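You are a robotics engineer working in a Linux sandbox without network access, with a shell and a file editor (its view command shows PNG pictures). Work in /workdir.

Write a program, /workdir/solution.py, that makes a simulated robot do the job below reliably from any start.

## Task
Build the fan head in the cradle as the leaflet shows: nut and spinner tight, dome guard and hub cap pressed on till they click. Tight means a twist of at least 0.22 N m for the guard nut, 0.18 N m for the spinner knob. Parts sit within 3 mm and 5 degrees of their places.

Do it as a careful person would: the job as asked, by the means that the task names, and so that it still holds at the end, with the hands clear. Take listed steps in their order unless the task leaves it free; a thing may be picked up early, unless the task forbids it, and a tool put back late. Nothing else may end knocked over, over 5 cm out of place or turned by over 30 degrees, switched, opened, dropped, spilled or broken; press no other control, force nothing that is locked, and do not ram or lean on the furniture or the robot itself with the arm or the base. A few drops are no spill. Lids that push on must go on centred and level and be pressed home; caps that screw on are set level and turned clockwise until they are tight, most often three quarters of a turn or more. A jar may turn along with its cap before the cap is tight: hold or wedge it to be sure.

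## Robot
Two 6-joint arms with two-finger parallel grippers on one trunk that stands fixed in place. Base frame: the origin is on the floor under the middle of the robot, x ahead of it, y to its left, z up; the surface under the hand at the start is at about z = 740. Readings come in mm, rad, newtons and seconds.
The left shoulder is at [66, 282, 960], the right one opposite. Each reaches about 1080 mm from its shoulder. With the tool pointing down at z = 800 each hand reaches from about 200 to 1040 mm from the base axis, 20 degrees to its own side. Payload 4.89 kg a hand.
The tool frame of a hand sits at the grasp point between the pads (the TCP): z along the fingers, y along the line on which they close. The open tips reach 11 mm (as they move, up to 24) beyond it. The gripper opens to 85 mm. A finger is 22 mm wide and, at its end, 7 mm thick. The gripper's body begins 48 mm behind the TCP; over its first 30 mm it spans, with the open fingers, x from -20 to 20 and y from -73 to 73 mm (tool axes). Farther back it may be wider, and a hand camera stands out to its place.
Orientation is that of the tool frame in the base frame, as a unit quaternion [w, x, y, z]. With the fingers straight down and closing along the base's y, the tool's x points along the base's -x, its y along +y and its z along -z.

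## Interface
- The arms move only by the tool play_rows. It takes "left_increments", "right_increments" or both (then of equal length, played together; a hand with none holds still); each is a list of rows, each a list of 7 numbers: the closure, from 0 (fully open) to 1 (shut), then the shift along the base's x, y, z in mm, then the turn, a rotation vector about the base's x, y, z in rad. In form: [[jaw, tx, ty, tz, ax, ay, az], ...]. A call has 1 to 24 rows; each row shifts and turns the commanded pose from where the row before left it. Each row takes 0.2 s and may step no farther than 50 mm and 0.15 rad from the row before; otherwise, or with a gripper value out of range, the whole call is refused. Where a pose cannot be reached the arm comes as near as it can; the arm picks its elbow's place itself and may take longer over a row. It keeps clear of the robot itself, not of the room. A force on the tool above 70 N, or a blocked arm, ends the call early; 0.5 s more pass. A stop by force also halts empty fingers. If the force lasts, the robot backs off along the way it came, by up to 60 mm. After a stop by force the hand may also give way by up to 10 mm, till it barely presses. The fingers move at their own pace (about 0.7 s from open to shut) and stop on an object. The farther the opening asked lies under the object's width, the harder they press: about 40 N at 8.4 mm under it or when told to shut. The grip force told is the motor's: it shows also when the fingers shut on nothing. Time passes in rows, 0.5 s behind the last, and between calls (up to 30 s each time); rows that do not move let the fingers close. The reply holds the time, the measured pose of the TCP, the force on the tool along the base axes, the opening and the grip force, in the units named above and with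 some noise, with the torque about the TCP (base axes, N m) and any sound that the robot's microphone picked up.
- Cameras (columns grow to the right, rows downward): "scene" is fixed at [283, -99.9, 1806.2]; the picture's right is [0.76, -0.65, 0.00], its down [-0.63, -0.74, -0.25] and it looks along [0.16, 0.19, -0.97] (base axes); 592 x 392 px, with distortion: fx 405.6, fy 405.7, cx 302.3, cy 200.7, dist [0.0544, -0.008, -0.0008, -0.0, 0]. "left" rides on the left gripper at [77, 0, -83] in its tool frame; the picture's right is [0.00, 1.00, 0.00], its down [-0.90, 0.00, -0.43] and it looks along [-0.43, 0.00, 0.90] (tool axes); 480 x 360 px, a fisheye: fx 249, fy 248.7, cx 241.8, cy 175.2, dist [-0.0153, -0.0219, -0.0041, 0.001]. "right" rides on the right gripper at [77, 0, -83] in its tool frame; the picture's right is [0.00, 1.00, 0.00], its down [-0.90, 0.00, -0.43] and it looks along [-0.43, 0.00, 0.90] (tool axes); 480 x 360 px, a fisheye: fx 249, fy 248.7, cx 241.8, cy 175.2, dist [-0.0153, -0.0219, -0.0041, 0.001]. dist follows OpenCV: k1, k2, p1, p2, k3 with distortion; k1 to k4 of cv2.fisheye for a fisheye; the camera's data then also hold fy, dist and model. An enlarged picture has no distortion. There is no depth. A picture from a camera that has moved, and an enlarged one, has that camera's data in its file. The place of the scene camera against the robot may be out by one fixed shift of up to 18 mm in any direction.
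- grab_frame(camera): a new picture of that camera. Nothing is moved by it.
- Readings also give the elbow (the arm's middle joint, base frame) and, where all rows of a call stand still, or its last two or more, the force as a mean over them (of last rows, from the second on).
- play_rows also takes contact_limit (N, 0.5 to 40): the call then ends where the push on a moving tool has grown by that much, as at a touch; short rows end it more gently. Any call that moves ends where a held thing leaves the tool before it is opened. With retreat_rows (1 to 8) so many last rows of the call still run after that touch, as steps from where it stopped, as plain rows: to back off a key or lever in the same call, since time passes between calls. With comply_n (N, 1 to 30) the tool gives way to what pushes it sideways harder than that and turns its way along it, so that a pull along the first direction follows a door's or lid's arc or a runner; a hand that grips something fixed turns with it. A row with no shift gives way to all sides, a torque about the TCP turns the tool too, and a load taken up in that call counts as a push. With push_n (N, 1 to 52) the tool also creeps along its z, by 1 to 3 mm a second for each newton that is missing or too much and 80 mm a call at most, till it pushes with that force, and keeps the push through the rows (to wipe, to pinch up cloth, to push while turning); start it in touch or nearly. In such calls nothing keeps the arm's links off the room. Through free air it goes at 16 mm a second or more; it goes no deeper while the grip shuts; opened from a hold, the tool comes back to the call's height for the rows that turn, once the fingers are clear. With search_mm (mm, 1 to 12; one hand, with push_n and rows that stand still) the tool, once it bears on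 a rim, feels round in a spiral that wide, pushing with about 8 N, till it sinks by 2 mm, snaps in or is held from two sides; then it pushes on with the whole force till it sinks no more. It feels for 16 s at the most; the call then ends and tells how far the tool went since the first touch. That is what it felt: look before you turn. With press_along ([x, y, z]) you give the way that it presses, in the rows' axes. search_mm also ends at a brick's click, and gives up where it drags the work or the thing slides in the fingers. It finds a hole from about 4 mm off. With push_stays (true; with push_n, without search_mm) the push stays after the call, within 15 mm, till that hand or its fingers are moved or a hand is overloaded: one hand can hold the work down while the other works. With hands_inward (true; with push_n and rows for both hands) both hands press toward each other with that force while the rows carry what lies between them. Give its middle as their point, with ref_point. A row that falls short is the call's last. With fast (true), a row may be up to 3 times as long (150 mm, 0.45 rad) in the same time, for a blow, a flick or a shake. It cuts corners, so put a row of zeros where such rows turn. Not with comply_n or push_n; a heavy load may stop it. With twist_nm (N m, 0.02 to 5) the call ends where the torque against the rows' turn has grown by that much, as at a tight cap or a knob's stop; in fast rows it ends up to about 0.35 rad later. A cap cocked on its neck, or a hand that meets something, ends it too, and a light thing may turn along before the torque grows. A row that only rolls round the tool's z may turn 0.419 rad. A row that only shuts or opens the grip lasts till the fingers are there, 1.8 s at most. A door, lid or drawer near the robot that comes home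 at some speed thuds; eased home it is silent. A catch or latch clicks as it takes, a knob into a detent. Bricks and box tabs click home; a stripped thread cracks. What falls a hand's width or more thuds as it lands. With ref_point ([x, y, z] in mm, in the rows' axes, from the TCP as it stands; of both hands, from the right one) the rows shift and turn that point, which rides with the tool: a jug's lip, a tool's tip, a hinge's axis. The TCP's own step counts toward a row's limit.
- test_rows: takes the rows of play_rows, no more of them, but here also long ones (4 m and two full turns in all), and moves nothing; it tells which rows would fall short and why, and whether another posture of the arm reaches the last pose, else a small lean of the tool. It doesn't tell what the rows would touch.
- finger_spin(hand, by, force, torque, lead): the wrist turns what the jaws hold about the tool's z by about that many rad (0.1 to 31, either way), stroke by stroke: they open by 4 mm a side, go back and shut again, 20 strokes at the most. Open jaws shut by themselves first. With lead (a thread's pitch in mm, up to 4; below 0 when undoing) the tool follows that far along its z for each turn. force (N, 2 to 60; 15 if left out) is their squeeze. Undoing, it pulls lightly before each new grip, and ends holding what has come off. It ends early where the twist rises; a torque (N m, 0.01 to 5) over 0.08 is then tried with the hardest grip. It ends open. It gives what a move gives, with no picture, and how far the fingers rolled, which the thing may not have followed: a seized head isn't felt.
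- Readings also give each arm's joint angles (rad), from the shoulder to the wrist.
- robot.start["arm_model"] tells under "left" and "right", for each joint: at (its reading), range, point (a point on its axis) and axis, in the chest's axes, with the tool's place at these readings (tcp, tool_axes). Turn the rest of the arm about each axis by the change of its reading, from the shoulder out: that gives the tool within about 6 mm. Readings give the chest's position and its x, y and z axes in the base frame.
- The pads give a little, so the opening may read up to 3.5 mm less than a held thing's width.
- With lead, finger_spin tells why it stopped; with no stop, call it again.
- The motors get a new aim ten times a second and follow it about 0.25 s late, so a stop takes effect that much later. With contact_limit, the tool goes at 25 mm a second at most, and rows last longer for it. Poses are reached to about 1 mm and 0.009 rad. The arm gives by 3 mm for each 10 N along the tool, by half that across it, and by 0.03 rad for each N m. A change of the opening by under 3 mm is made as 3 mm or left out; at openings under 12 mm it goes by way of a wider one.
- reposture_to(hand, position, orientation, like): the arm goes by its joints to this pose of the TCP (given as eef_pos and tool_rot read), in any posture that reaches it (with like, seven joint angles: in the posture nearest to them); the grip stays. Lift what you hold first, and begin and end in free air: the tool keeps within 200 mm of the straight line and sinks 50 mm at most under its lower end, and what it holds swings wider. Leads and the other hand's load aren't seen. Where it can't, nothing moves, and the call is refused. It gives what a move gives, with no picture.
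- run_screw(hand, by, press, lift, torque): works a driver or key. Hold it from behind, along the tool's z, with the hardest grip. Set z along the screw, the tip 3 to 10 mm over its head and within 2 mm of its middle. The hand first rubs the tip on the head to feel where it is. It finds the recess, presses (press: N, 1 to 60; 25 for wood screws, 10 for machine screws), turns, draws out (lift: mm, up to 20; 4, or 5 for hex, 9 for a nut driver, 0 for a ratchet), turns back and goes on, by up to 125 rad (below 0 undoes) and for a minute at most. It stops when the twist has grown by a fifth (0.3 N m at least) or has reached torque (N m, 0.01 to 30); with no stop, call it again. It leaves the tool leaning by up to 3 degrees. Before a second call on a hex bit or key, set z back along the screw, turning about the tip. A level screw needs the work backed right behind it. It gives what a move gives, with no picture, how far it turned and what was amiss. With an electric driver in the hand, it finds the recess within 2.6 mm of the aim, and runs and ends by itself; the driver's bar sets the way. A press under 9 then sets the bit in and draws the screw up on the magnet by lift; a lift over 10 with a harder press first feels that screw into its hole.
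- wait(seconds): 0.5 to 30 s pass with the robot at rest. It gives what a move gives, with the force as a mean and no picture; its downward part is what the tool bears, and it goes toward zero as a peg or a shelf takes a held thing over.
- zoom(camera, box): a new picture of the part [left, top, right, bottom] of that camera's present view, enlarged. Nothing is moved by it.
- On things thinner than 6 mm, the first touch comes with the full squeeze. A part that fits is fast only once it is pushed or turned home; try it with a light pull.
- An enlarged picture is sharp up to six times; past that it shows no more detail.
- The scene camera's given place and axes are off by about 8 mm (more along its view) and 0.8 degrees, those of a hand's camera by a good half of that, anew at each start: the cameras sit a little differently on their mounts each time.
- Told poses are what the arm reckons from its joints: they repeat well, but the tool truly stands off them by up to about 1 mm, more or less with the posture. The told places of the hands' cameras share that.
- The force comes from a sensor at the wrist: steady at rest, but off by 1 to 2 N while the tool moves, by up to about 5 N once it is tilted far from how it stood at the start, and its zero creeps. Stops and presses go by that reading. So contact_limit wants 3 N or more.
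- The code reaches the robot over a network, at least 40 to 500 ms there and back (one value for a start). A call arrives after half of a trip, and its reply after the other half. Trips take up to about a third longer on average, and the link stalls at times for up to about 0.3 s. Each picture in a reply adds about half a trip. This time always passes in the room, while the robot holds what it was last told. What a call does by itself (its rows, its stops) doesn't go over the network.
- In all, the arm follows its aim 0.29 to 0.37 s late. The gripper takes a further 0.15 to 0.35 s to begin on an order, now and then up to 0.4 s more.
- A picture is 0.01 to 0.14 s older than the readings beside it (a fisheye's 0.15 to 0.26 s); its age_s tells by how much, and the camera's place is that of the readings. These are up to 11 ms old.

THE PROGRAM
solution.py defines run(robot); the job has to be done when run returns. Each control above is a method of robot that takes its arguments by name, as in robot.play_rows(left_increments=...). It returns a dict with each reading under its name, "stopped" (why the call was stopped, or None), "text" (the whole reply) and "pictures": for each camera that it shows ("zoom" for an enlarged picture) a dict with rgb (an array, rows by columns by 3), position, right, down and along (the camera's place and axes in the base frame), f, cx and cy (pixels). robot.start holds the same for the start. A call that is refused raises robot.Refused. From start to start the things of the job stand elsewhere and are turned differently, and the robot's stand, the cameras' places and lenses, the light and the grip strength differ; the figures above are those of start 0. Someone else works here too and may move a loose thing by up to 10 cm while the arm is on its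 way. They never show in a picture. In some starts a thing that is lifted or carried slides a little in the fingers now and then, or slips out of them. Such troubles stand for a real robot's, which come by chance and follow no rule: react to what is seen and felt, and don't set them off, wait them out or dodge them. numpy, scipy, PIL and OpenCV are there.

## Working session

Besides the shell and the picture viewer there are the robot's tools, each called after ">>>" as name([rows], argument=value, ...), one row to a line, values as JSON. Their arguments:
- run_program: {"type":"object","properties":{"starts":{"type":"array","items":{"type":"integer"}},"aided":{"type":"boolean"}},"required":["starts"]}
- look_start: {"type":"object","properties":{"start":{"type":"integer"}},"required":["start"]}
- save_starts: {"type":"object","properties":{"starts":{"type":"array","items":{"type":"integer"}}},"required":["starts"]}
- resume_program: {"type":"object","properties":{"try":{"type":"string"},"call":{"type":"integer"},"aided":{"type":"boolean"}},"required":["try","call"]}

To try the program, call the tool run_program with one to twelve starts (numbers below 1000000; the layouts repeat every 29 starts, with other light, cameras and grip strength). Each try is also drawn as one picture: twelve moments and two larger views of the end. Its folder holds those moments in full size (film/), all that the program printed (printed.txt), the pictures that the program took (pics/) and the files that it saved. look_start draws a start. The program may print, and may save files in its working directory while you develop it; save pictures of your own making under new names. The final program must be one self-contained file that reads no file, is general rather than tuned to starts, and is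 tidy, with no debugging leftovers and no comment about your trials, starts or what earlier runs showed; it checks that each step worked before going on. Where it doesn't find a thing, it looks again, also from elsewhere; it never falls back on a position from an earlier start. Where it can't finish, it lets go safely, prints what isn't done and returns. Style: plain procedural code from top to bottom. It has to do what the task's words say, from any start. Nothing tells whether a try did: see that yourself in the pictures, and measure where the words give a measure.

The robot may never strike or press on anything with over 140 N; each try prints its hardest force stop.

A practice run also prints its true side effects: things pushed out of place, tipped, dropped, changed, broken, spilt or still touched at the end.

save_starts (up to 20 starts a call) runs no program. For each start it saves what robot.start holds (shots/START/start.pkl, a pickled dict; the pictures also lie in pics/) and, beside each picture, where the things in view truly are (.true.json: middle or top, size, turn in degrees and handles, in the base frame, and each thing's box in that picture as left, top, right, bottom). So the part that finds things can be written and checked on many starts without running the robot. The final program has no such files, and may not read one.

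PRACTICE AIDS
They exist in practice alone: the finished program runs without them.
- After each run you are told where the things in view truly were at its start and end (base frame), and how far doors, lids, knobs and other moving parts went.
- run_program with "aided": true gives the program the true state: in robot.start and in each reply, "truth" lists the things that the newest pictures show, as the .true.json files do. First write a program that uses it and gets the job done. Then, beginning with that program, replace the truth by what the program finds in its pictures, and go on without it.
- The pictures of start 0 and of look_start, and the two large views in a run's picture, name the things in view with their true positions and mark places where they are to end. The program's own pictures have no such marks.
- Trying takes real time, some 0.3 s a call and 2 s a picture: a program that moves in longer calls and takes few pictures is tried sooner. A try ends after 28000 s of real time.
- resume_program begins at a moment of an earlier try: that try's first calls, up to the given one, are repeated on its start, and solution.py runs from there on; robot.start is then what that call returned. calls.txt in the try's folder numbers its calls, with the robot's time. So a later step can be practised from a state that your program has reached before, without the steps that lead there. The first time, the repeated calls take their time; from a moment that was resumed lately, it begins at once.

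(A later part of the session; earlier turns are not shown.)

```bash
cd /workdir; sed -n 1,420p src/c_job.py
```

```text
# ---------------------------------------------------------------- finding the cradle and the parts

# Per part, in the leaflet's order: its radius and height; the width at which the fingers hold it,
# their opening before, and the height of their tips on it; the height of its foot over the table
# where it first rests in the fan head, and when it is home; the least score of a match from afar,
# and the least share of its outline that has to fit from close by.
PARTS = {name: dict(zip(('radius', 'height', 'width', 'opening', 'tips', 'rests', 'home', 'score', 'share'), values)) for name, values in {
    'motor': (33, 114, 19.6, 44, 58, 8, 8, 0.75, 0.72),
    'bowl guard': (84, 39, 3.6, 28, 31, 63, 63, 0.55, 0.42),
    'guard nut': (21, 13, 39.6, 56, 2, 74, 66, 0.62, 0.6),
    'impeller': (66, 28, 33.0, 46, 19, 82, 82, 0.52, 0.6),
    'spinner knob': (14, 16, 25.7, 42, 2, 116, 110, 0.75, 0.6),
    'dome guard': (85, 58, 43.0, 58, 42, 94, 93, 0.5, 0.48),
    'hub cap': (18, 12, 35.5, 52, 2, 145, 144, 0.78, 0.55),
}.items()}
THREADS = {'guard nut': (1.3, 0.42), 'spinner knob': (1.0, 0.34)}  # pitch, and the twist to tighten to
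SNAPS = {'dome guard': 51, 'hub cap': 12}  # the height of the face that is pressed
BOWL_RIM = 78.6
# The room that the larger parts take up, as rings (inner radius, outer radius, bottom, top).
BULK = {'motor': [(0, 33, 0, 55), (0, 10, 0, 114)],
        'bowl guard': [(0, 60, 0, 3), (62, 72, 0, 15), (70, 85, 15, 39)],
        'impeller': [(0, 66, 0, 19), (0, 17, 0, 28)],
        'dome guard': [(0, 85, 0, 20), (0, 70, 0, 32), (0, 52, 0, 41), (0, 23, 0, 58)]}
STEEPEST = 0.9  # how far the hand may lean from the upright
done, stood = [], []


def on_table(xy):
    return np.array([xy[0], xy[1], TABLE])


def apart(a, b):
    return np.linalg.norm((np.asarray(a) - b)[..., :2], axis=-1)


def yaw_of(turn):
    return np.arctan2(turn[1, 0], turn[0, 0])


def tilt_of(turn):
    return np.arccos(np.clip(turn[2, 2], -1, 1))


def lowest(name, turn):
    """The height of a turned part's lowest point over the middle of its foot."""
    return (BODIES[name][3][:, 0] @ turn[2]).min()


def hand_for(place):
    return 'left' if place[1] > 0 else 'right'


def find_cradle():
    for hand, x, y in (('right', 480, 0), ('left', 480, 230), ('right', 620, -50), ('left', 620, 230), ('right', 420, -230)):
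        travel(hand, upright(x, y, TABLE + 360))
        for score, place, _ in candidates(look(hand), 'cradle', on_table((x, y)) + grid(330, 3), 1):
            if score > 0.68:
                return place
    raise RuntimeError('the cradle was not found')


def calibrate(hand, place):
    """Works out the camera's mount and the cradle's pose for this hand from several views of the cradle."""
    pics = []
    for dx, dy, height, heading in ((0, 0, 150, 1.5), (0, 0, 150, -1.5), (0, 50, 240, -0.7), (-70, -40, 200, 0), (50, 0, 145, 0), (0, 0, 145, 0),
                                    (0, 0, 170, -1.2), (0, 0, 170, 1.2), (20, 30, 190, 0.5)):
        pose = upright(*(place + [dx, dy, height]), heading)
        move(hand, pose) if pics else travel(hand, pose)
        pic = look(hand, place + 20 * UP, 70)
        pics.append(dict(pic, fit=fit_cradle(pic, place)))
        good = [pic for pic in pics if pic['fit'][2] > 0.75]
        if len(pics) >= 6 and len(good) >= 5:
            centre, turn, share, errors = refine_mount(good)
            note('calibrated', hand, centre, np.degrees(yaw_of(turn)), share, errors * [1, 1, 1, 1e3, 1e3, 1e3])  #DEV
            if share > 0.75:
                axis[hand], mount[hand], places['cradle'] = centre, errors, (centre, turn)
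                return
    raise RuntimeError('the cradle could not be measured')


def fit_cradle(pic, place):
    """Where a picture from an uncalibrated camera shows the cradle."""
    guesses = [found for height in (-10, -5, 0, 5, 10) for found in candidates(pic, 'cradle', place + height * UP + grid(24, 2), 1)]
    return max((refine([pic], 'cradle', at, about_z(yaw), [2, 2, 4, 0, 0, 0.05]) for _, at, yaw in guesses), key=lambda fit: fit[2])


def refine_mount(pics):
    """Fits the mount first to where each picture shows the cradle, then to the cradle's edges."""
    rows = [np.hstack([np.eye(3, 2), -pic['axes'], -np.cross(pic['axes'].T, pic['fit'][0] - pic['eye']).T]) for pic in pics]
    misses = [pic['fit'][0] - TABLE * UP for pic in pics]
    prior = np.diag([0, 0, 0.1, 0.1, 0.1, 100, 100, 100])
    x = np.linalg.lstsq(np.vstack([*rows, prior]), np.concatenate([*misses, np.zeros(8)]), rcond=None)[0]
    place, turn, share, rest = refine([remount(pic, x[2:]) for pic in pics], 'cradle', on_table(x[:2]), pics[-1]['fit'][1],
                                      [5, 5, 0, 0, 0, 0.05, 3, 3, 3, 0.005, 0.005, 0.005])
    return place, turn, share, x[2:] + rest


def taken(name):
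    """The discs of table that the cradle and the other loose parts cover, as (place, radius)."""
    return [(places[other][0], PARTS[other]['radius'] if other in PARTS else 41) for other in places if other != name]


def open_places(name, around, reach):
    points = on_table(around) + grid(reach, 3)
    for place, radius in taken(name):
        points = points[apart(points, place) > 0.8 * radius + 0.3 * PARTS[name]['radius']]
    return points


def views(hand, poses, point=None, radius=0):
    pics = []
    for pose in poses:
        pose[0] = max(pose[0], 330)
        move(hand, pose) if pics else travel(hand, pose)
        pics.append(look(hand, point, radius))
    return pics


def survey_views(hand, offsets, yaw):
    return views(hand, [upright(*(places['cradle'][0] + [*offset, 360]), yaw) for offset in offsets])


def identify(pics, names):
    """Notes the places of those parts that show well in all the pictures that have them in view."""
    for name in sorted(names, key=lambda n: -PARTS[n]['radius']):
        places.pop(name, None)
        rated = []
        for pic in pics:
            for _, place, yaw in candidates(pic, name, open_places(name, pic['tool'][0], 330)):
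                outline = place + LOOKS[name][2][:, 1] @ about_z(yaw).T
                scores = [best_near(view, name, place, yaw)[0] for view in pics if in_view(view, outline).mean() > 0.9]
                if scores:
                    rated.append(((max(scores) + np.mean(scores)) / 2, place, yaw))
        rated.sort(key=lambda r: -r[0])
        if rated and rated[0][0] > PARTS[name]['score']:
            places[name] = rated[0][1], about_z(rated[0][2])
        note('identify', name, rated[0], [round(r[0], 2) for r in rated if apart(r[1], rated[0][1]) > 15][:1])  #DEV


def survey(names):
    """Looks over the table for parts, and again from other stations for those still missing."""
    for right, left, yaw in ((((100, -170), (-120, -170), (-120, 90)), ((100, 90), (100, 350), (-120, 350)), 0.0),
                             (((0, -300), (-180, -300), (-180, -30), (40, -30)), ((150, 220), (0, 480), (-150, 480), (-150, 220)), 0.6)):
        identify(survey_views('right', right, -yaw) + survey_views('left', left, yaw), names)
        names = [name for name in names if name not in places]
        if not names:
            return
    raise RuntimeError('not found: ' + ', '.join(names))


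def sight(hand, name):
    """Measures a standing part at its noted place; gives how far it is from there, or None if it doesn't show."""
    part, before = PARTS[name], places[name][0]
    pic = look(hand, before + UP * min(part['height'], 50) / 2, part['radius'] + 24)
    guesses = [places[name]] + [(place, about_z(yaw)) for _, place, yaw in candidates(pic, name, before + grid(12, 3), 2)]
    fits = [refine([pic], name, place, turn, [2, 2, 0, 0, 0, 0.05 * LOOKS[name][1]]) for place, turn in guesses]
    place, turn, share, _ = max(fits, key=lambda fit: fit[2])
    note('sight', name, place, round(np.degrees(yaw_of(turn)), 1), [round(float(f[2]), 2) for f in fits])  #DEV
    if share < part['share']:
        return None
    places[name] = place, turn
    return np.linalg.norm(place - before)


def resting_points(name, around):
    """The points in space round a place at which a part's core could be, with the part lying on the table or on another thing."""
    spots, radius = around + grid(170, 4), PARTS[name]['radius']
    x, y, _, outer, _, top = obstacles(name, done).T
    floor = (top * (np.hypot(spots[:, :1] - x, spots[:, 1:2] - y) < outer + radius)).max(axis=1)
    walled = (apart(spots, places['cradle'][0]) < 42) * (name == 'guard nut')
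    return np.vstack([spots[(z < floor + radius + BODIES[name][1]) & (z > 36 * walled)] + z * UP for z in range(2, 180, 5)])


def find_again(name):
    """Finds a part that has moved or fallen, however it lies: round where it last was, then farther out."""
    last = on_table(places[name][0])
    for station in ((0, 0), (0, 220), (0, -220), (-160, 110), (-160, -110), (160, 110), (160, -110)):
        around = last + [*station, 0]
        hand = hand_for(around)
        jaw[hand] = 0.0
        pics = views(hand, [upright(*(around + [x, y, 360])) for x, y in ((0, -110), (-90, 0), (0, 110), (50, 0))], around, 210)
        for score, core, turn in locate(pics, name, resting_points(name, around))[:2]:
            if score > 0.3:
                height = max(core[2] + 130, TABLE + 200)
                pics = views(hand, [upright(core[0] + x, core[1], height, yaw) for x, yaw in ((0, -1.3), (0, 0), (60, 0), (0, 1.3))],
                             core, PARTS[name]['radius'] * 1.2 + 25)
                score, core, turn = locate(pics, name, core, turn)[0]
                if score > 0.4:
                    places[name] = core - BODIES[name][1] * turn[:, 2], turn
                    return
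    raise RuntimeError(f'the {name} is lost')


# ---------------------------------------------------------------- picking up and putting down

def obstacles(name, built):
    """Upright rings (x, y, inner radius, outer radius, bottom, top) that stand for all but the named part."""
    centre, turn = places['cradle']
    things = [(*centre[:2], 0, 39, 0, 32)] + [(*(centre + turn @ [x, y, 0])[:2], 0, 20, 0, 8) for x in (-30, 0, 30) for y in (-30, 0, 30)]
    for other, part in PARTS.items():
        if other != name and (other in built or other in places):
            place, foot = (centre, part['home']) if other in built else (places[other][0], 0)
            things += [(*place[:2], inner, outer, foot + bottom, foot + top)
                       for inner, outer, bottom, top in BULK.get(other, [(0, part['radius'], 0, part['height'])])]
    return np.array(things)


def inside(point, *more):
    """How far a point lies inside the stretch of table where the parts stood at first."""
    hull = cv2.convexHull(np.float32([*np.vstack([place + circle(radius) for place, radius in stood])[:, :2], *more]))
    return cv2.pointPolygonTest(hull, (float(point[0]), float(point[1])), True)


def hand_points(pose, opening):
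    """Points on the outside of the hand, its camera and the wrist; the first twelve lie on the finger tips."""
    tip, gap, axes = finger_reach(opening), opening / 2, orientation(pose)
    shape = [(x, s * y, z) for half, y, z in ((11, gap, tip), (11, gap + 8, tip), (11, gap + 14, tip - 12), (14, gap + 26, tip - 28),
                                              (20, gap + 36, -35), (20, 73, -48), (20, 36, -48), (20, 0, -48), (40, 25, -80), (45, 25, -130))
             for s in (-1, 1) for x in (-half, 0, half)] + [(x, y, z) for x in (55, 80, 105) for y in (-22, 0, 22) for z in (-62, -100)]
    wrist = pose[:3] - 242 * axes[:, 2]
    across = np.cross(UP, wrist - [60, np.copysign(290, pose[1]), 0])
    across, link = (v / np.linalg.norm(v) for v in (across, np.cross(across, axes[:, 2])))
    joints = [wrist + a * link + b * across - 50 * UP for a in (-50, 25, 100, 150) for b in (-130, -50, 0, 50, 130) if a > 50 or abs(b) < 60]
    return np.vstack([pose[:3] + np.array(shape) @ axes.T, joints])


def clearance(pose, opening, things):
    """The least room that the hand has at a pose. The finger tips need little of it below them,
    and the wrist may not lean out over the unknown things round the parts."""
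    points = hand_points(pose, opening)[:, None]
    height, radius = points[..., 2] - TABLE, apart(points, np.pad(things[:, :2], ((0, 0), (0, 1))))
    keen = np.where(np.arange(len(points)) < 12, 6, 1)[:, None]
    inner, outer, bottom, top = things[:, 2:].T
    room = min(np.max([inner - radius, radius - outer, bottom - height, keen * (height - top)], axis=0).min(), (keen * height).min())
    if np.hypot(*pose[3:5]) > 0.1:
        wrist, shoulders = backed(pose, 242), ((0, 300), (0, -300))
        room = min(room, 0.45 * (wrist[2] - TABLE) + inside(wrist, *shoulders) - min(inside(pose, *shoulders), 0))
    return room


def backed(pose, distance):
    """A pose drawn back along the fingers."""
    return np.array([*(pose[:3] - distance * orientation(pose)[:, 2]), *pose[3:]])


def grasps(name, place, turn, built, leans=(0,)):
    """The poses in which a hand could take a part, as (room, pose), the handiest first. The hand
    may lean against the part's axis about the line on which the fingers close."""
    part, things = PARTS[name], obstacles(name, built)
    up, floor = (turn[:, 2], part['tips']) if name in BULK else (UP, lowest(name, turn) + part['tips'])
    upturn = about_z(np.arctan2(turn[1, 2], turn[0, 2])) @ rot([0, tilt_of(turn), 0])
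    options = []
    for lean in leans:
        for heading in np.radians(np.arange(-180, 180, 10)):
            level = upturn @ about_z(heading)
            axes = level @ rot([0, lean, 0]) @ DOWN
            if tilt_of(-axes) > STEEPEST or (name not in BULK and abs(axes[2, 1]) > 0.1 + abs(turn[2, 2]) ** 8):
                continue
            for offset in (BOWL_RIM, -BOWL_RIM) if name == 'bowl guard' else (0,):
                tips = level @ [0, offset, part['tips'] + 5] + 7 * axes[:, 2]
                tips += up * max(0, floor - tips @ up + abs(up @ axes[:, :2]) @ [11, part['width'] / 2])
                pose = pose_of(place + tips - finger_reach(part['width']) * axes[:, 2], axes, 0.0)
                room = min(clearance(backed(pose, back), part['opening'], things) for back in (0, 20, 40, 70))
                cost = 2 * abs(pose[5]) + 0.01 * apart(pose[:3], axis['left']) + 10 * tilt_of(-axes) ** 2 + 12 * (lean - 0.1) ** 2
                options.append((min(room, 12) - cost, room, pose))
    return [option[1:] for option in sorted(options, key=lambda option: -option[0])]


def first_in_reach(hand, options, least):
    """The first of the (room, pose) options with that much room that the hand can come down to."""
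    for pose in [pose for room, pose in options if room > least and abs(pose[5]) < 3][:60]:
        if reachable(hand, np.array([*backed(pose, 80)[:2], TABLE + 240, *pose[3:]]), backed(pose, 80), pose):
            return pose


def choose_grasp(hand, name, avoided):
    """The handiest grasp that has room and is in reach; the hand leans against the part only where it has to."""
    place, turn = places[name]
    most = 2.6 if name not in BULK else 1.4 if name == 'motor' else 0.6
    for most, least in (0 if tilt_of(turn) < 0.5 else most, 2), (most, 2), (most, -4):
        options = [(room, pose) for room, pose in grasps(name, place, turn, done, np.arange(-most, most + 0.1, 0.2))
                   if all(np.linalg.norm(pose[3:] - other[3:]) > 0.5 for other in avoided)]
        pose = first_in_reach(hand, options, least)
        if pose is not None:
            note('grasp', name, pose, 'room', next(r for r, p in options if p is pose))  #DEV
            return pose
    raise RuntimeError(f'there is no room for the hand at the {name}')


def holding(hand, name):
    return abs(width(hand) - PARTS[name]['width']) < 3.5 and width(hand) > 1.2


def approach(hand, name, pose):
    """Brings the open fingers to just over a part; tells whether they got there untouched."""
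    over = PARTS[name]['height'] - PARTS[name]['tips'] + 14
    jaw[hand] = closure(PARTS[name]['opening'])
    return travel(hand, backed(pose, max(80, over + 30))) and move(hand, backed(pose, over + 30)) and lower(hand, backed(pose, over))


def close_on(hand, name, pose):
    """Goes the last way to a grasp and shuts the fingers. Gives the part's place and turn in the tool's frame, or None."""
    if lower(hand, pose) or np.linalg.norm(measured(hand)[:3] - pose[:3]) < 2.5:
        grip(hand, 0)
        if holding(hand, name):
            tool, (place, turn) = measured(hand), places.pop(name)
            watch(hand, name)  #DEV
            return (place - tool[:3]) @ orientation(tool), orientation(tool).T @ turn
        grip(hand, PARTS[name]['opening'])
    note('MISSED', name, measured(hand) - pose, width(hand))  #DEV


def pick(name):
    """Takes a part that stands on the table; gives the hand, and the part's place and turn in the tool's frame."""
    avoided = []
    for _ in range(8):
        hand = hand_for(places[name][0])
        jaw[hand] = closure(PARTS[name]['opening'] + 20)
        travel(hand, upright(max(places[name][0][0] - 15, 330), places[name][0][1], TABLE + 250))
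        if sight(hand, name) is not None:
            pose, place = choose_grasp(hand, name, avoided), places[name][0]
            moved = sight(hand, name) if approach(hand, name, pose) else None
            if moved is not None and moved < 3:
                pose[:3] += places[name][0] - place
                move(hand, aim[hand] + [*(places[name][0] - place), 0, 0, 0])
                held = close_on(hand, name, pose)
                if held:
                    return hand, *held
            if moved is None or moved < 3:
                avoided = avoided[-1:] + [pose]
            move(hand, backed(aim[hand], 60))
            if moved is not None and moved >= 3:
                continue
        stand_up(name)
    raise RuntimeError(f'the {name} could not be picked up')


def in_hand(hand, name, offset, turn):
    """Measures anew where a held part sits in the tool's frame."""
    part, tool = PARTS[name], measured(hand)
    axes = orientation(tool)
    place, turned = tool[:3] + axes @ offset, axes @ turn
    pic = look(hand, place + min(part['height'], 50) / 2 * UP, part['radius'] * 1.1 + 18)
    place, turned = fit_held(pic, 'held motor' if name == 'motor' else name, place, turned)
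    note('in hand', name, 'was', offset, 'now', (place - tool[:3]) @ axes,  #DEV
         'tilt', np.degrees(turned[:2, 2]), 'yaw', np.degrees(yaw_of(turned)), 'at', place)  #DEV
    return (place - tool[:3]) @ axes, axes.T @ turned


def fit_held(pic, name, place, turn):
    """The pose of a held part: about where it was, unless it clearly slid between the pads."""
    (channel, has_yaw, outline), axes = LOOKS[name], pic['tool'][1]
    outline = outline[in_view(pic, place + showing(pic, outline, place, turn) @ turn.T)]
    shifts = np.vstack([grid(8, 0.5, axes.T[[0, 2]]) + y * axes[:, 1] for y in (-1, 0, 1)])
    scores = match(pic, channel, outline, place + shifts, turn, 0.8) - 0.01 * np.linalg.norm(shifts, axis=1)
    kept = refine([pic], name, place, turn, [0.7, 1, 0.7, 0.015, 0.015, 0.03 * has_yaw], axes)
    slid = refine([pic], name, place + shifts[scores.argmax()], turn, [6, 1, 8, 0.02, 0.05, 0.03 * has_yaw], axes)
    note('   shares', kept[2], slid[2], (kept[0] - place) @ axes, (slid[0] - place) @ axes)  #DEV
    if slid[2] > max(kept[2] + 0.12, 0.45):
        return slid[:2]
    return kept[:2] if kept[2] > 0.3 else (place, turn)


def pose_for(name, offset, turn, place, yaw):
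    """The tool's pose, at about that yaw, that stands a held part upright at a place."""
    part_yaw = yaw_of(about_z(yaw) @ DOWN @ turn)
    if name == 'motor':
        part_yaw += (yaw_of(places['cradle'][1]) - part_yaw + np.pi / 4) % (np.pi / 2) - np.pi / 4
    axes = about_z(part_yaw) @ turn.T
    return pose_of(place - axes @ offset, axes, yaw)


def held_at(hand, offset):
    tool = measured(hand)
    return tool[:3] + orientation(tool) @ offset


def still_held(hand, name, offset):
    """Tells whether a part is still in the fingers; if not, notes the place under the hand as where to look for it."""
    if not holding(hand, name):
        note('SLIPPED', name, held_at(hand, offset))  #DEV
        watch(None, None)  #DEV
        places[name] = on_table(held_at(hand, offset)), np.eye(3)
    return holding(hand, name)


def carry(hand, name, offset, turn, goal):
    """Carries a held part, clear of all on the way, till the tool is at a pose; tells whether it is still held."""
    radius, centre, things = PARTS[name]['radius'], places['cradle'][0], obstacles(name, done)
    tool, start = aim[hand], held_at(hand, offset + BODIES[name][1] * turn[:, 2])
    poses, room = [tool + [0, 0, 12, 0, 0, 0]], PARTS['bowl guard']['radius'] + radius + 11
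    if 'bowl guard' in done and start[2] < TABLE + 60 and apart(start, centre) < room:
        poses.append(poses[0] + [*(start - centre)[:2] * (room / apart(start, centre) - 1), 0, 0, 0, 0])
    way = np.linspace(poses[-1], goal, 30)
    feet = np.array([pose[:3] + orientation(pose) @ offset for pose in way])
    dip = max(pose[2] - min(foot[2] + lowest(name, orientation(pose) @ turn), hand_points(pose, width(hand))[:, 2].min()) for pose, foot in zip(way, feet))
    slant = max(np.hypot(*tool[3:5]), np.hypot(*goal[3:5]))
    tops = [top for *at, _, outer, _, top in things if apart(feet[:, :2], at).min() < outer + radius + (100 if top > 60 else 20) + 150 * slant]
    height = max(goal[2], poses[0][2], TABLE + max(tops, default=0) + 15 + dip)
    lifted = [np.array([*pose[:2], height, *pose[3:]]) for pose in (poses[-1], goal)]
    for pose in (poses if len(poses) > 1 else []) + lifted + ([goal] if height > goal[2] + 1 else []):
        arrived = move(hand, pose)
        if not still_held(hand, name, offset):
            return False
        if not (arrived or move(hand, pose, step=10)):
            raise RuntimeError(f'the {name} could not be carried')
    return True


def roomy(name, place):
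    """Whether an upright hand could still take a part from a place when its turn comes."""
    built = list(PARTS)[:list(PARTS).index(name)]
    return any(room > 11.9 and abs(pose[5]) < 1.8 for room, pose in grasps(name, place, np.eye(3), built))


def free_spot(name, near):
    """A roomy place for a part on the stretch of table where the parts stood at first."""
    centre, radius = places['cradle'][0], PARTS[name]['radius']
```

```bash
cd /workdir; sed -n 418,622p src/c_job.py; cat src/z_dev.py; cat dev/x_drop.py
```

```text
def free_spot(name, near):
    """A roomy place for a part on the stretch of table where the parts stood at first."""
    centre, radius = places['cradle'][0], PARTS[name]['radius']
    spots = centre + grid(400, 10)
    spots = spots[(apart(spots, centre) > max(170, 100 + radius)) & (spots[:, 0] > 320)]
    room = np.min([apart(spots, place) - r for place, r in taken(name)], axis=0) - radius
    merit = 10 * np.minimum(room, 35) + 20 * np.minimum([inside(spot) - radius for spot in spots], 5) - apart(spots, near)
    spots = spots[np.argsort(-merit)[:200]]
    return next((spot for spot in spots if roomy(name, spot)), spots[0])


def lean_of(turn):
    """How far the hand leans against the axis of a held part with this turn in the tool's frame."""
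    return np.arctan2(turn[0, 2], -turn[2, 2])


def set_down(hand, name, offset, turn, near):
    """Puts a held part on a free spot of the table, as upright as the hand can turn it; tells whether it stands there."""
    spot, things, lean, opening = free_spot(name, near), obstacles(name, done), lean_of(turn), PARTS[name]['opening']
    options = []
    for kept in np.linspace(np.clip(lean, -STEEPEST, STEEPEST), 0, int(abs(lean) / 0.15) + 1):
        for yaw in np.radians(np.arange(-170, 171, 10)):
            axes = about_z(yaw) @ rot([0, kept, 0]) @ DOWN
            core = axes @ (offset + BODIES[name][1] * turn[:, 2])
            pose = pose_of(spot - [*core[:2], axes[2] @ offset + lowest(name, axes @ turn)], axes, 0.0)
            pose[2] += max(0, TABLE + 2 - hand_points(pose, PARTS[name]['width'])[:12, 2].min())
            room = clearance(pose, opening, things)
            options.append((min(room, 12) + 30 * abs(kept) - abs(yaw) - abs(yaw - aim[hand][5]), room, pose))
    pose = first_in_reach(hand, [option[1:] for option in sorted(options, key=lambda option: -option[0])], 2)
    note('set down', name, 'lean', lean, 'at', pose)  #DEV
    if pose is None:
        raise RuntimeError(f'there is no room to put the {name} down')
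    stands = carry(hand, name, offset, turn, pose + [0, 0, 20, 0, 0, 0])
    if stands:
        lower(hand, pose - [0, 0, 8, 0, 0, 0], 1.5)
        turned = orientation(measured(hand)) @ turn
        places[name], stands = (on_table(held_at(hand, offset)), about_z(yaw_of(turned))), tilt_of(turned) < 0.1
    watch(None, None)  #DEV
    grip(hand, opening)
    rise(hand, TABLE + 200)
    return stands


def stand_up(name):
    """Finds a part that has moved or fallen and, unless it stands on the table, stands it there."""
    avoided = []
    for _ in range(8):
        find_again(name)
        place, turn = places[name]
        if tilt_of(turn) < (0.05 if name in BULK else 0.2) and place[2] < TABLE + 4:
            places[name] = on_table(place), about_z(yaw_of(turn))
            return
        hand = hand_for(place)
        pose = choose_grasp(hand, name, avoided)
        held = approach(hand, name, pose) and close_on(hand, name, pose)
        if held:
            set_down(hand, name, *held, place)
        else:
            move(hand, backed(aim[hand], 60))
        avoided = [] if held else avoided + [pose]
    raise RuntimeError(f'the {name} could not be stood up')


def make_room():
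    """Moves aside the parts that no hand could reach once the guards overhang the cradle."""
    for name in list(PARTS)[2:]:
        for _ in range(3):
            if roomy(name, places[name][0]):
                break
            note('moving', name, 'from', places[name][0])  #DEV
            hand, offset, turn = pick(name)
            if not set_down(hand, name, offset, turn, held_at(hand, offset)):
                stand_up(name)


# ---------------------------------------------------------------- building

def seat(hand, name, offset, turn):
    """Lowers a held part onto the fan head till it rests where it should, trying round the axis
    if it catches. Tells whether it rests there."""
    rests = PARTS[name]['rests']
    top = max([32] + [PARTS[other]['home'] + PARTS[other]['height'] for other in done])
    hops = [(0, 0)] * 2 + [r * np.array([np.cos(a), np.sin(a)]) for r, n in ((1.3, 5), (2.8, 8)) for a in np.arange(n) * 2 * np.pi / n]
    for k, hop in enumerate(hops):
        target = axis[hand] + [*hop, 0]
        if k % 5 < 2:
            offset, turn = in_hand(hand, name, offset, turn)
        move(hand, pose_for(name, offset, turn, target + (top + 7) * UP, 0.0))
        lower(hand, pose_for(name, offset, turn, target + (rests - 3) * UP, 0.0), 1.3)
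        for _ in range(3):
            if name != 'bowl guard' and holding(hand, name) and rests + 1.5 < held_at(hand, offset)[2] - TABLE < top - 0.5:
                note('seat push from', held_at(hand, offset) - axis[hand])  #DEV
                push(hand, 12, comply_n=2)
        if not still_held(hand, name, offset):
            return False
        foot = held_at(hand, offset)[2] - TABLE
        note('seat', name, hop, 'foot', round(foot, 1), 'of', rests, 'at', held_at(hand, offset) - axis[hand], 'F', reading[hand + '_ft_force'])  #DEV
        if foot < rests + 2.5:
            return True
        move(hand, aim[hand] + [0, 0, top + 14 - foot, 0, 0, 0], step=10)
    return False


def tighten(hand, name):
    """Screws a part down till the twist is reached."""
    part, (pitch, twist) = PARTS[name], THREADS[name]
    for _ in range(6):
        move(hand, upright(*axis[hand][:2], TABLE + part['home'] + 5 + finger_reach(part['width'])))
        call('finger_spin', hand=hand, by=5 * np.pi, force=15, torque=twist, lead=pitch)
        aim[hand], jaw[hand] = measured(hand), closure(width(hand))
        note('spin', reading['text'][reading['text'].find('fingers rolled'):].replace('\n', '; '), aim[hand])  #DEV
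        if 'torque asked for' in reading['text']:
            return True
    return False


def press(hand, name):
    """Presses a part with the finger tips on its top till it has clicked."""
    top = TABLE + PARTS[name]['rests'] + SNAPS[name] + finger_reach(18)
    rise(hand, top + 14)
    grip(hand, 18)
    move(hand, upright(*axis[hand][:2], top + 5))
    lower(hand, upright(*axis[hand][:2], top - 4), 0.5)
    for force in (20, 32, 44, 52):
        push(hand, force)
        note('press', force, reading.get('heard'), aim[hand], reading[hand + '_ft_force'])  #DEV
        if 'snap' in ''.join(sounds):
            return True
    return False


def inspect(hand, name):
    """Checks in a picture, if need be from several sides, that a part sits level and home on the axis."""
    part, place = PARTS[name], axis[hand] + PARTS[name]['home'] * UP
    height = TABLE + 45 + max(PARTS[other]['home'] + PARTS[other]['height'] for other in done + [name])
    rise(hand, height)
    grip(hand, 85)
    for heading in (0, 0.9, -0.9):
        move(hand, upright(*axis[hand][:2], height, heading))
        pic = look(hand, place + min(part['height'], 50) / 2 * UP, part['radius'] + 20)
        yaw = candidates(pic, name, place + grid(2, 2), 1)[0][2]
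        seen, turn, share, _ = refine([pic], name, place, about_z(yaw), [1, 1, 3, 0.03, 0.03, 0.05 * LOOKS[name][1]])
        note('inspect', name, seen - place, np.degrees(turn[:2, 2]), share)  #DEV
        if share > 0.45 and apart(seen, place) < 2.5 and abs(seen - place)[2] < 2.8 and np.hypot(*turn[:2, 2]) < 0.07:
            return True
    return False


def install(name):
    """Puts a part on the fan head and makes it fast. One that slips or catches is taken anew from the table."""
    part = PARTS[name]
    top = max([32] + [PARTS[other]['home'] + PARTS[other]['height'] for other in done])
    for _ in range(6):
        hand, offset, turn = pick(name)
        origin = held_at(hand, offset)
        sounds.clear()
        if abs(lean_of(turn)) < 0.1:
            if carry(hand, name, offset, turn, pose_for(name, offset, turn, axis[hand] + (top + 20) * UP, 0.0)) and seat(hand, name, offset, turn):
                break
        if holding(hand, name):
            set_down(hand, name, offset, turn, origin)
        stand_up(name)
    else:
        raise RuntimeError(f'the {name} would not go on')
    watch(None, None)  #DEV
    grip(hand, part['width'] + 12)
    if name in THREADS and not tighten(hand, name):
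        raise RuntimeError(f'the {name} did not get tight')
    if name in SNAPS and not press(hand, name):
        raise RuntimeError(f'the {name} did not click')
    if not inspect(hand, name):
        raise RuntimeError(f'the {name} is not seen in its place')
    done.append(name)


def let_go(hand):
    """Opens a hand that is shut on something, after lowering it till that stands."""
    if jaw[hand] == 1:
        aim[hand] = measured(hand)
        if width(hand) > 1.2:
            lower(hand, np.array([*aim[hand][:2], TABLE + 20, *aim[hand][3:]]))
        grip(hand, width(hand) + 15)


def run(the_robot):
    global robot
    robot = the_robot
    reading.update(robot.start)
    for hand in PARK:
        aim[hand], jaw[hand], mount[hand] = measured(hand), 0.0, np.zeros(6)
    try:
        place = find_cradle()
        for hand in ('left', 'right'):
            calibrate(hand, place)
        survey(list(PARTS))
        stood.extend(taken(None))
        make_room()
        for name in PARTS:
            install(name)
    except (RuntimeError, robot.Refused) as trouble:
        print(f'Stopped: {trouble}. Not done: ' + ', '.join(name for name in PARTS if name not in done))
        note('STOPPED', trouble)  #DEV
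    for hand in PARK:
        let_go(hand)
        rise(hand, PARK[hand][2])


# ---- development only
import pickle, time
np.set_printoptions(precision=2, suppress=True, linewidth=200)
_log = open('log.txt', 'w', buffering=1)
_n = [0]
_names = {'motor': 'fan motor', 'impeller': 'fan impeller'}
_truth = {}


def note(*words):
    print(f"[{reading.get('t', 0):6.1f}]", *[round(float(w), 2) if isinstance(w, (float, np.floating)) else w for w in words], file=_log)
    if words[0] in ('sight', 'in hand', 'inspect') and _truth:
        t = _truth.get(_names.get(words[1], words[1]))
        print('            TRUE', t and (t['centre'][:2], t['foot_top_z'], 'tilt', t['tilt'], 'yaw', t['yaw']), file=_log)


def log(control, arguments):
    known = ('t:', 'left_', 'right_', 'chest', 'left joints', 'right joints', 'fingers rolled', 'strokes', 'stopped: the twist')
    extra = [l[:200] for l in reading['text'].split('\n') if l and not l.startswith(known) and 'changed by as much' not in l]
    if extra:
        note('   !', control, extra)
    now = {t['name']: t for t in reading.get('truth') or []}
    for k, t in now.items():
        if 'tilt' not in t or 'centre' not in t:
            continue
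        state = np.array([*t['centre'], t['tilt']], float)
        held = _held[1] and k == _names.get(_held[1], _held[1])
        if held:
            tool = measured(_held[0])
            rel = np.array([*((state[:3] - tool[:3]) @ orientation(tool)), state[3], (t['yaw'] - np.degrees(tool[5]) + 180) % 360 - 180])
            if _held[2] is None or abs(rel - _held[2]).max() > 2.1:
                note('   HELD', k, rel, 'tool', tool, 'w', width(_held[0]))
                _held[2] = rel
        elif k in _last and abs(state - _last[k]).max() > 2.1:
            note('   MOVED', k, _last[k], '->', state, t['foot_top_z'])
        _last[k] = state


_held = [None, None, None]
_last = {}


def watch(hand, name):
    _held[:] = [hand, name, None]


def keep(hand, shot, pic):
    import sys
    f = sys._getframe(2)
    _n[0] += 1
    if f.f_code.co_name == 'views':
        f = f.f_back
    name = f.f_locals.get('name', '')
    pickle.dump(dict(shot, hand=hand, tool=pic['tool'], mount=mount[hand], name=name, t=reading['t'], truth=dict(_truth),
                     axis=axis.get(hand), places=dict(places), done=list(done), state={k: f.f_locals[k] for k in ('offset', 'turn', 'place', 'before', 'height', 'around', 'core') if k in f.f_locals}),
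                open(f"p{_n[0]:03d}_{f.f_code.co_name}_{name.split(' ')[0]}.pkl", 'wb'))


_run = run


def run(the_robot):
    zoom = the_robot.zoom

    class Proxy:
        def __getattr__(self, k):
            return getattr(the_robot, k)

        def zoom(self, **k):
            r = zoom(**k)
            _truth.clear()
            _truth.update({t['name']: t for t in r.get('truth') or []})
            return r
    _run(Proxy())
    note('END', done, time.process_time())


# ---- drop harness: opens the fingers somewhere on the level part of a carry
import sys
_move, _locate, _drops = move, locate, {}
_dice = [None]
DROPS = 2


def move(hand, pose, step=40.0, **options):
    f = sys._getframe(1)
    if f.f_code.co_name == 'carry' and f.f_back.f_code.co_name == 'install' and apart(pose[:3], aim[hand][:3]) > 70 and pose[2] - aim[hand][2] < 8 and aim[hand][2] > TABLE + 90:
        name = f.f_locals['name']
        if _dice[0] is None:
            _dice[0] = np.random.default_rng(int(abs(robot.start['pictures']['scene']['position'][0]) * 1000))
        if _drops.get(name, 0) < DROPS:
            _drops[name] = _drops.get(name, 0) + 1
            count = int(np.linalg.norm((pose - aim[hand])[:3]) / step) + 1
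            rows = rows_along(hand, list(np.linspace(aim[hand], pose, count + 1)) + [pose] * 2)
            k = max(0, count - 1 - int(_dice[0].integers(0, 4)))
            for row in rows[k:]:
                row[0] = closure(PARTS[name]['width'] + 25)
            call('play_rows', **{hand + '_increments': rows})
            call('wait', seconds=1)
            aim[hand] = measured(hand)
            grip(hand, 0)
            note('DROPPED', name, 'row', k, 'of', count)
            return False
    return _move(hand, pose, step, **options)


def locate(pics, name, points, guess=None):
    found = _locate(pics, name, points, guess)
    t = _truth.get(_names.get(name, name))
    def off(f):
        return np.linalg.norm(f[1] + f[2][:, 2] * (PARTS[name]['height'] / 2 - BODIES[name][1]) - t['centre']), np.degrees(tilt_of(f[2])) - (min(t['tilt'], 180 - t['tilt']) if name == 'guard nut' else t['tilt'])
    note('locate', name, 'close' if guess is not None else 'wide', f'p{_n[0]}', [(round(float(f[0]), 2), *(np.round(off(f)).astype(int).tolist() if t else [f[1].round().tolist()])) for f in found[:3]],
         'true', t and (np.round(t['centre'] - places['cradle'][0]).astype(int).tolist(), t['tilt']))
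    if t and (off(found[0])[0] > (4 if guess is not None else 12) or (guess is not None and abs(off(found[0])[1]) > 12) or found[0][0] < 0.4):
        turns = Rotation.random(60000, 1).as_matrix()
        turns = turns[abs(np.degrees(np.arccos(turns[:, 2, 2])) - (min(t['tilt'], 180 - t['tilt']) if name == 'guard nut' else t['tilt'])) < 5][:2000]
        seen = [unhidden(pic, name, 0) for pic in pics]
        best = anneal(seen, name, t['centre'] - turns[:, :, 2] * (PARTS[name]['height'] / 2 - BODIES[name][1]), turns, (2.5, 2, 1.5, 1, 0.7))
        note('   HELPED', round(float(best[0]), 2), np.round(off(best)))
        return [(1.0, *best[1:])]
    return found
```

```bash
cd /workdir; cat dev/tools.py dev/v22.py dev/lg.sh dev/ld.sh; ls runs | tail -20
```

```text
import sys, glob, pickle, os
import numpy as np, cv2
np.set_printoptions(precision=2, suppress=True, linewidth=200)
exec(open('/workdir/src/a_vision.py').read())
exec(open('/workdir/src/a_tumble.py').read())
exec(open('/workdir/src/b_robot.py').read())
exec(open('/workdir/src/c_job.py').read())
def note(*w): print(*w)
NAMES={'motor': 'fan motor', 'impeller': 'fan impeller'}
def load(path, mount=None):
    d=pickle.load(open(path,'rb'))
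    pic=dict(prepare(d, d['mount'] if mount is None else mount), tool=d['tool'])
    pic['d']=d; pic['path']=path
    return pic
def files(run, pat='*'):
    return sorted(glob.glob(f'/workdir/runs/{run}/p[0-9]*_{pat}*.pkl'))
def truth_of(pic, name):
    t=pic['d']['truth'].get(NAMES.get(name,name))
    if t is None: return None
    return np.array([*t['centre'][:2], t['foot_top_z'][0]]), np.radians(t['yaw']), t['tilt']
def canvas(pic, k=2, gain=None):
    im=np.asarray(pic['d']['rgb'],np.float32)
    im=np.clip(im*(gain or 220/np.percentile(im,99.5)),0,255).astype(np.uint8)
    return cv2.resize(im,None,fx=k,fy=k,interpolation=cv2.INTER_CUBIC)
def dots(im, px, col, k=2, r=1):
    for p in px:
        if np.isfinite(p).all() and abs(p).max()<5000:
            cv2.circle(im,(int(((p[0]+.5)*k-.5)*16),int(((p[1]+.5)*k-.5)*16)),int(r*16),col,-1,cv2.LINE_AA,4)
def draw(im,pic,name,place,turn,k=2,window=1.5,edges=True):
    pts=place+showing(pic,LOOKS[name][2],place,turn)@turn.T
    v=in_view(pic,pts)
    dots(im,project(pic,pts[v]),(0,255,0),k,1.3); dots(im,project(pic,pts[~v]),(0,120,255),k,1)
    if edges: dots(im,trace(pic,name,place,turn,window)[1],(255,0,0),k,1)
    return im
def save(ims,name,cols=2):
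    h=max(i.shape[0] for i in ims); w=max(i.shape[1] for i in ims)
    rows=(len(ims)+cols-1)//cols
    out=np.zeros((rows*h,cols*w,3),np.uint8)
    for n,i in enumerate(ims): out[n//cols*h:n//cols*h+i.shape[0], n%cols*w:n%cols*w+i.shape[1]]=i
    cv2.imwrite(f'/workdir/dev/{name}.png',out[...,::-1])
def draw_body(im,pic,name,place,turn,k=1):
    b=BODIES[name][3]@turn.T; p=b[:,0]+place; v=p-pic['eye']
    s=((b[:,2]*v).sum(1)<0).astype(int)-((b[:,3]*v).sum(1)<0)
    for a,e in zip(project(pic,(p-b[:,1]/2)[s!=0]),project(pic,(p+b[:,1]/2)[s!=0])):
        cv2.line(im,tuple(int(((x+.5)*k-.5)*16) for x in a),tuple(int(((x+.5)*k-.5)*16) for x in e),(0,255,0),1,cv2.LINE_AA,4)
    return im
def report(name,found,pics):
    s,place,turn=found
    t=next((p['d']['truth'][NAMES.get(name,name)] for p in pics if NAMES.get(name,name) in p['d']['truth']),None)
    mid=place+turn[:,2]*PARTS[name]['height']/2
    return f"{name} score {s:.2f} mid {mid.round(1)} tilt {np.degrees(np.arccos(turn[2,2])):.0f} | true {t and t['centre']} {t and t['tilt']}"
exec(open('/workdir/dev/tools.py').read())
import time, re
from multiprocessing import Pool
def note(*w): pass
def cases(pattern):
    out=[]
    for d in sorted(sum((glob.glob(f'/workdir/runs/{p}') for p in pattern.split(',')),[])):
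        for m in re.finditer(r'locate (.+) (wide|close) p(\d+) .*true (.*)',open(d+'/log.txt').read()):
            if m[4]!='None' and int(re.findall(r'-?\d+',m[4])[2])<200: out.append((d,m[1],m[2],int(m[3])))
    return out
def get(case):
    d,name,kind,n=case
    pics=[load(glob.glob(f'{d}/p{k:03d}_*')[0]) for k in range(n-3,n+1)]
    t=pics[-1]['d']['truth'][NAMES.get(name,name)]
    st=pics[0]['d']
    places.clear(); places.update(st['places']); done[:]=st['done']
    return pics,t,st['state']
def off(name,f,t):
    tl=np.degrees(tilt_of(f[2]))
    e=tl-t['tilt'] if name!='guard nut' else min(tl,180-tl)-min(t['tilt'],180-t['tilt'])
    return np.linalg.norm(f[1]+f[2][:,2]*(PARTS[name]['height']/2-BODIES[name][1])-t['centre']), e
def one(case):
    d,name,kind,n=case
    pics,t,st=get(case)
    t0=time.time()
    f=locate(pics,name,resting_points(name,st['around'])) if kind=='wide' else locate(pics,name,st['core'],st['turn'])
    return case,[(round(float(x[0]),2),*np.round(off(name,x,t)).astype(int).tolist()) for x in f[:4]],t['tilt'],time.time()-t0,np.round(t['centre']-places['cradle'][0]).astype(int).tolist()
if __name__=='__main__':
    cv2.setNumThreads(1)
    cs=[c for c in cases(sys.argv[1]) if c[2]==sys.argv[2] and re.search(sys.argv[3],c[1])]
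    with Pool(2) as p: res=p.map(one,cs,1)
    good={}
    for c,f,tilt,dt,at in res:
        ok=f[0][1]<(12 if c[2]=='wide' else 4) and (abs(f[0][2])<10 or (c[2]=='wide' and c[1] not in BULK))
        good.setdefault(c[1],[]).append((ok,f[0][0],max([x[0] for x in f if x[1]>30],default=0),f[0][1],abs(f[0][2]),dt))
        if not ok: print(os.path.basename(c[0]),*c[1:],f,at,tilt)
    for k,v in good.items():
        v=np.array(v); g=v[v[:,0]>0]
        print(k,f'{len(g)}/{len(v)}','score min/med',len(g) and (g[:,1].min(),np.median(g[:,1])),'false max',v[:,2].max(),'err mean',g[:,3:5].mean(0),'s',v[:,5].mean().round(1))
#!/bin/bash
# short log: lg.sh run_dir [pattern to drop]
sed 's/np.float[0-9]*//g' /workdir/runs/$1/log.txt | awk '/ sight /{s=$0; getline t; if (t !~ /TRUE/) print t; next} {print}' | grep -v "identify\|${2:-zzzz}" | sed 's/  */ /g' | cut -c1-170
#!/bin/bash
# drop log
for d in "$@"; do echo "== $d"; sed 's/np.float[0-9]*//g' /workdir/runs/$d/log.txt | grep "DROPPED\|SLIPPED\|locate\|HELPED\|MISSED\|set down\|STOPPED\|grasp .*[1-9].* \]\?room\|force on\|blocked\|spin \|END" | grep -v "grasp .* -\?0\. *-\?0\. .*room" | sed 's/  */ /g; s/\(\.[0-9][0-9]\)[0-9]*/\1/g' | cut -c1-150; done
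030_start17
030_start19
030_start23
030_start24
030_start25
030_start26
030_start27
030_start28
031_start18
031_start20
031_start21
031_start22
031_start28
031_start4
032_start4
033_start4
034_start0
034_start1
034_start3
034_start6
```

```bash
cd /workdir; for d in runs/029_* runs/030_* runs/031_*; do grep -H -A3 "SLIPPED" $d/log.txt | sed 's/np.float[0-9]*//g; s/  */ /g' | grep "SLIPPED\|MOVED" | cut -c1-220; done; ls runs/034_start0 | head -20; cat runs/034_start0/printed.txt | head
```

```text
runs/029_start16/log.txt:[ 250.4] SLIPPED bowl guard [705.67 5.63 883.03]
runs/029_start16/log.txt:[ 551.0] SLIPPED impeller [446.15 -28.9 880. ]
runs/029_start16/log.txt-[ 559.6] MOVED fan impeller [445. -26. 754. 0.] -> [506. -3. 754. 0.] [740.0, 768.0]
runs/029_start16/log.txt:[ 603.0] SLIPPED impeller [520. 3.24 754. ]
runs/029_start2/log.txt:[ 201.2] SLIPPED motor [389.97 337.42 794.4 ]
runs/029_start2/log.txt:[ 272.9] SLIPPED bowl guard [607.08 317.05 882.06]
runs/029_start2/log.txt-[ 274.7] MOVED bowl guard [600. 311. 764. 3.] -> [604. 312. 759. 0.] [740.0, 779.0]
runs/029_start2/log.txt:[ 637.2] SLIPPED spinner knob [483.76 89.18 882.3 ]
runs/029_start2/log.txt:[ 900.2] SLIPPED dome guard [549.17 24.46 886.3 ]
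runs/029_start4/log.txt:[ 195.6] SLIPPED motor [348.64 182.37 793.8 ]
runs/029_start9/log.txt:[ 468.7] SLIPPED impeller [430.33 139.92 875.1 ]
runs/030_start23/log.txt:[ 200.8] SLIPPED bowl guard [440.64 119.54 882.93]
runs/031_start21/log.txt:[ 119.6] SLIPPED spinner knob [569.7 219.02 760.6 ]
runs/031_start22/log.txt:[ 132.9] SLIPPED motor [538.75 19.54 792.3 ]
runs/031_start22/log.txt-[ 134.7] MOVED fan motor [554. 117. 802. 20.] -> [554. 104. 801. 10.] [740.0, 861.0]
runs/031_start4/log.txt:[ 235.3] SLIPPED bowl guard [465.31 222.57 882.29]
runs/031_start4/log.txt-[ 236.8] MOVED bowl guard [478. 207. 765. 5.] -> [477. 208. 759. 0.] [740.0, 779.0]
calls.txt
film
film.png
log.txt
p001_find_cradle_.pkl
p002_calibrate_.pkl
p003_calibrate_.pkl
p004_calibrate_.pkl
p005_calibrate_.pkl
p006_calibrate_.pkl
p007_calibrate_.pkl
p008_calibrate_.pkl
p009_calibrate_.pkl
p010_calibrate_.pkl
p011_calibrate_.pkl
p012_calibrate_.pkl
p013_calibrate_.pkl
p014_survey_views_.pkl
p015_survey_views_.pkl
p016_survey_views_.pkl
Stopped: the guard nut could not be carried. Not done: guard nut, impeller, spinner knob, dome guard, hub cap
```

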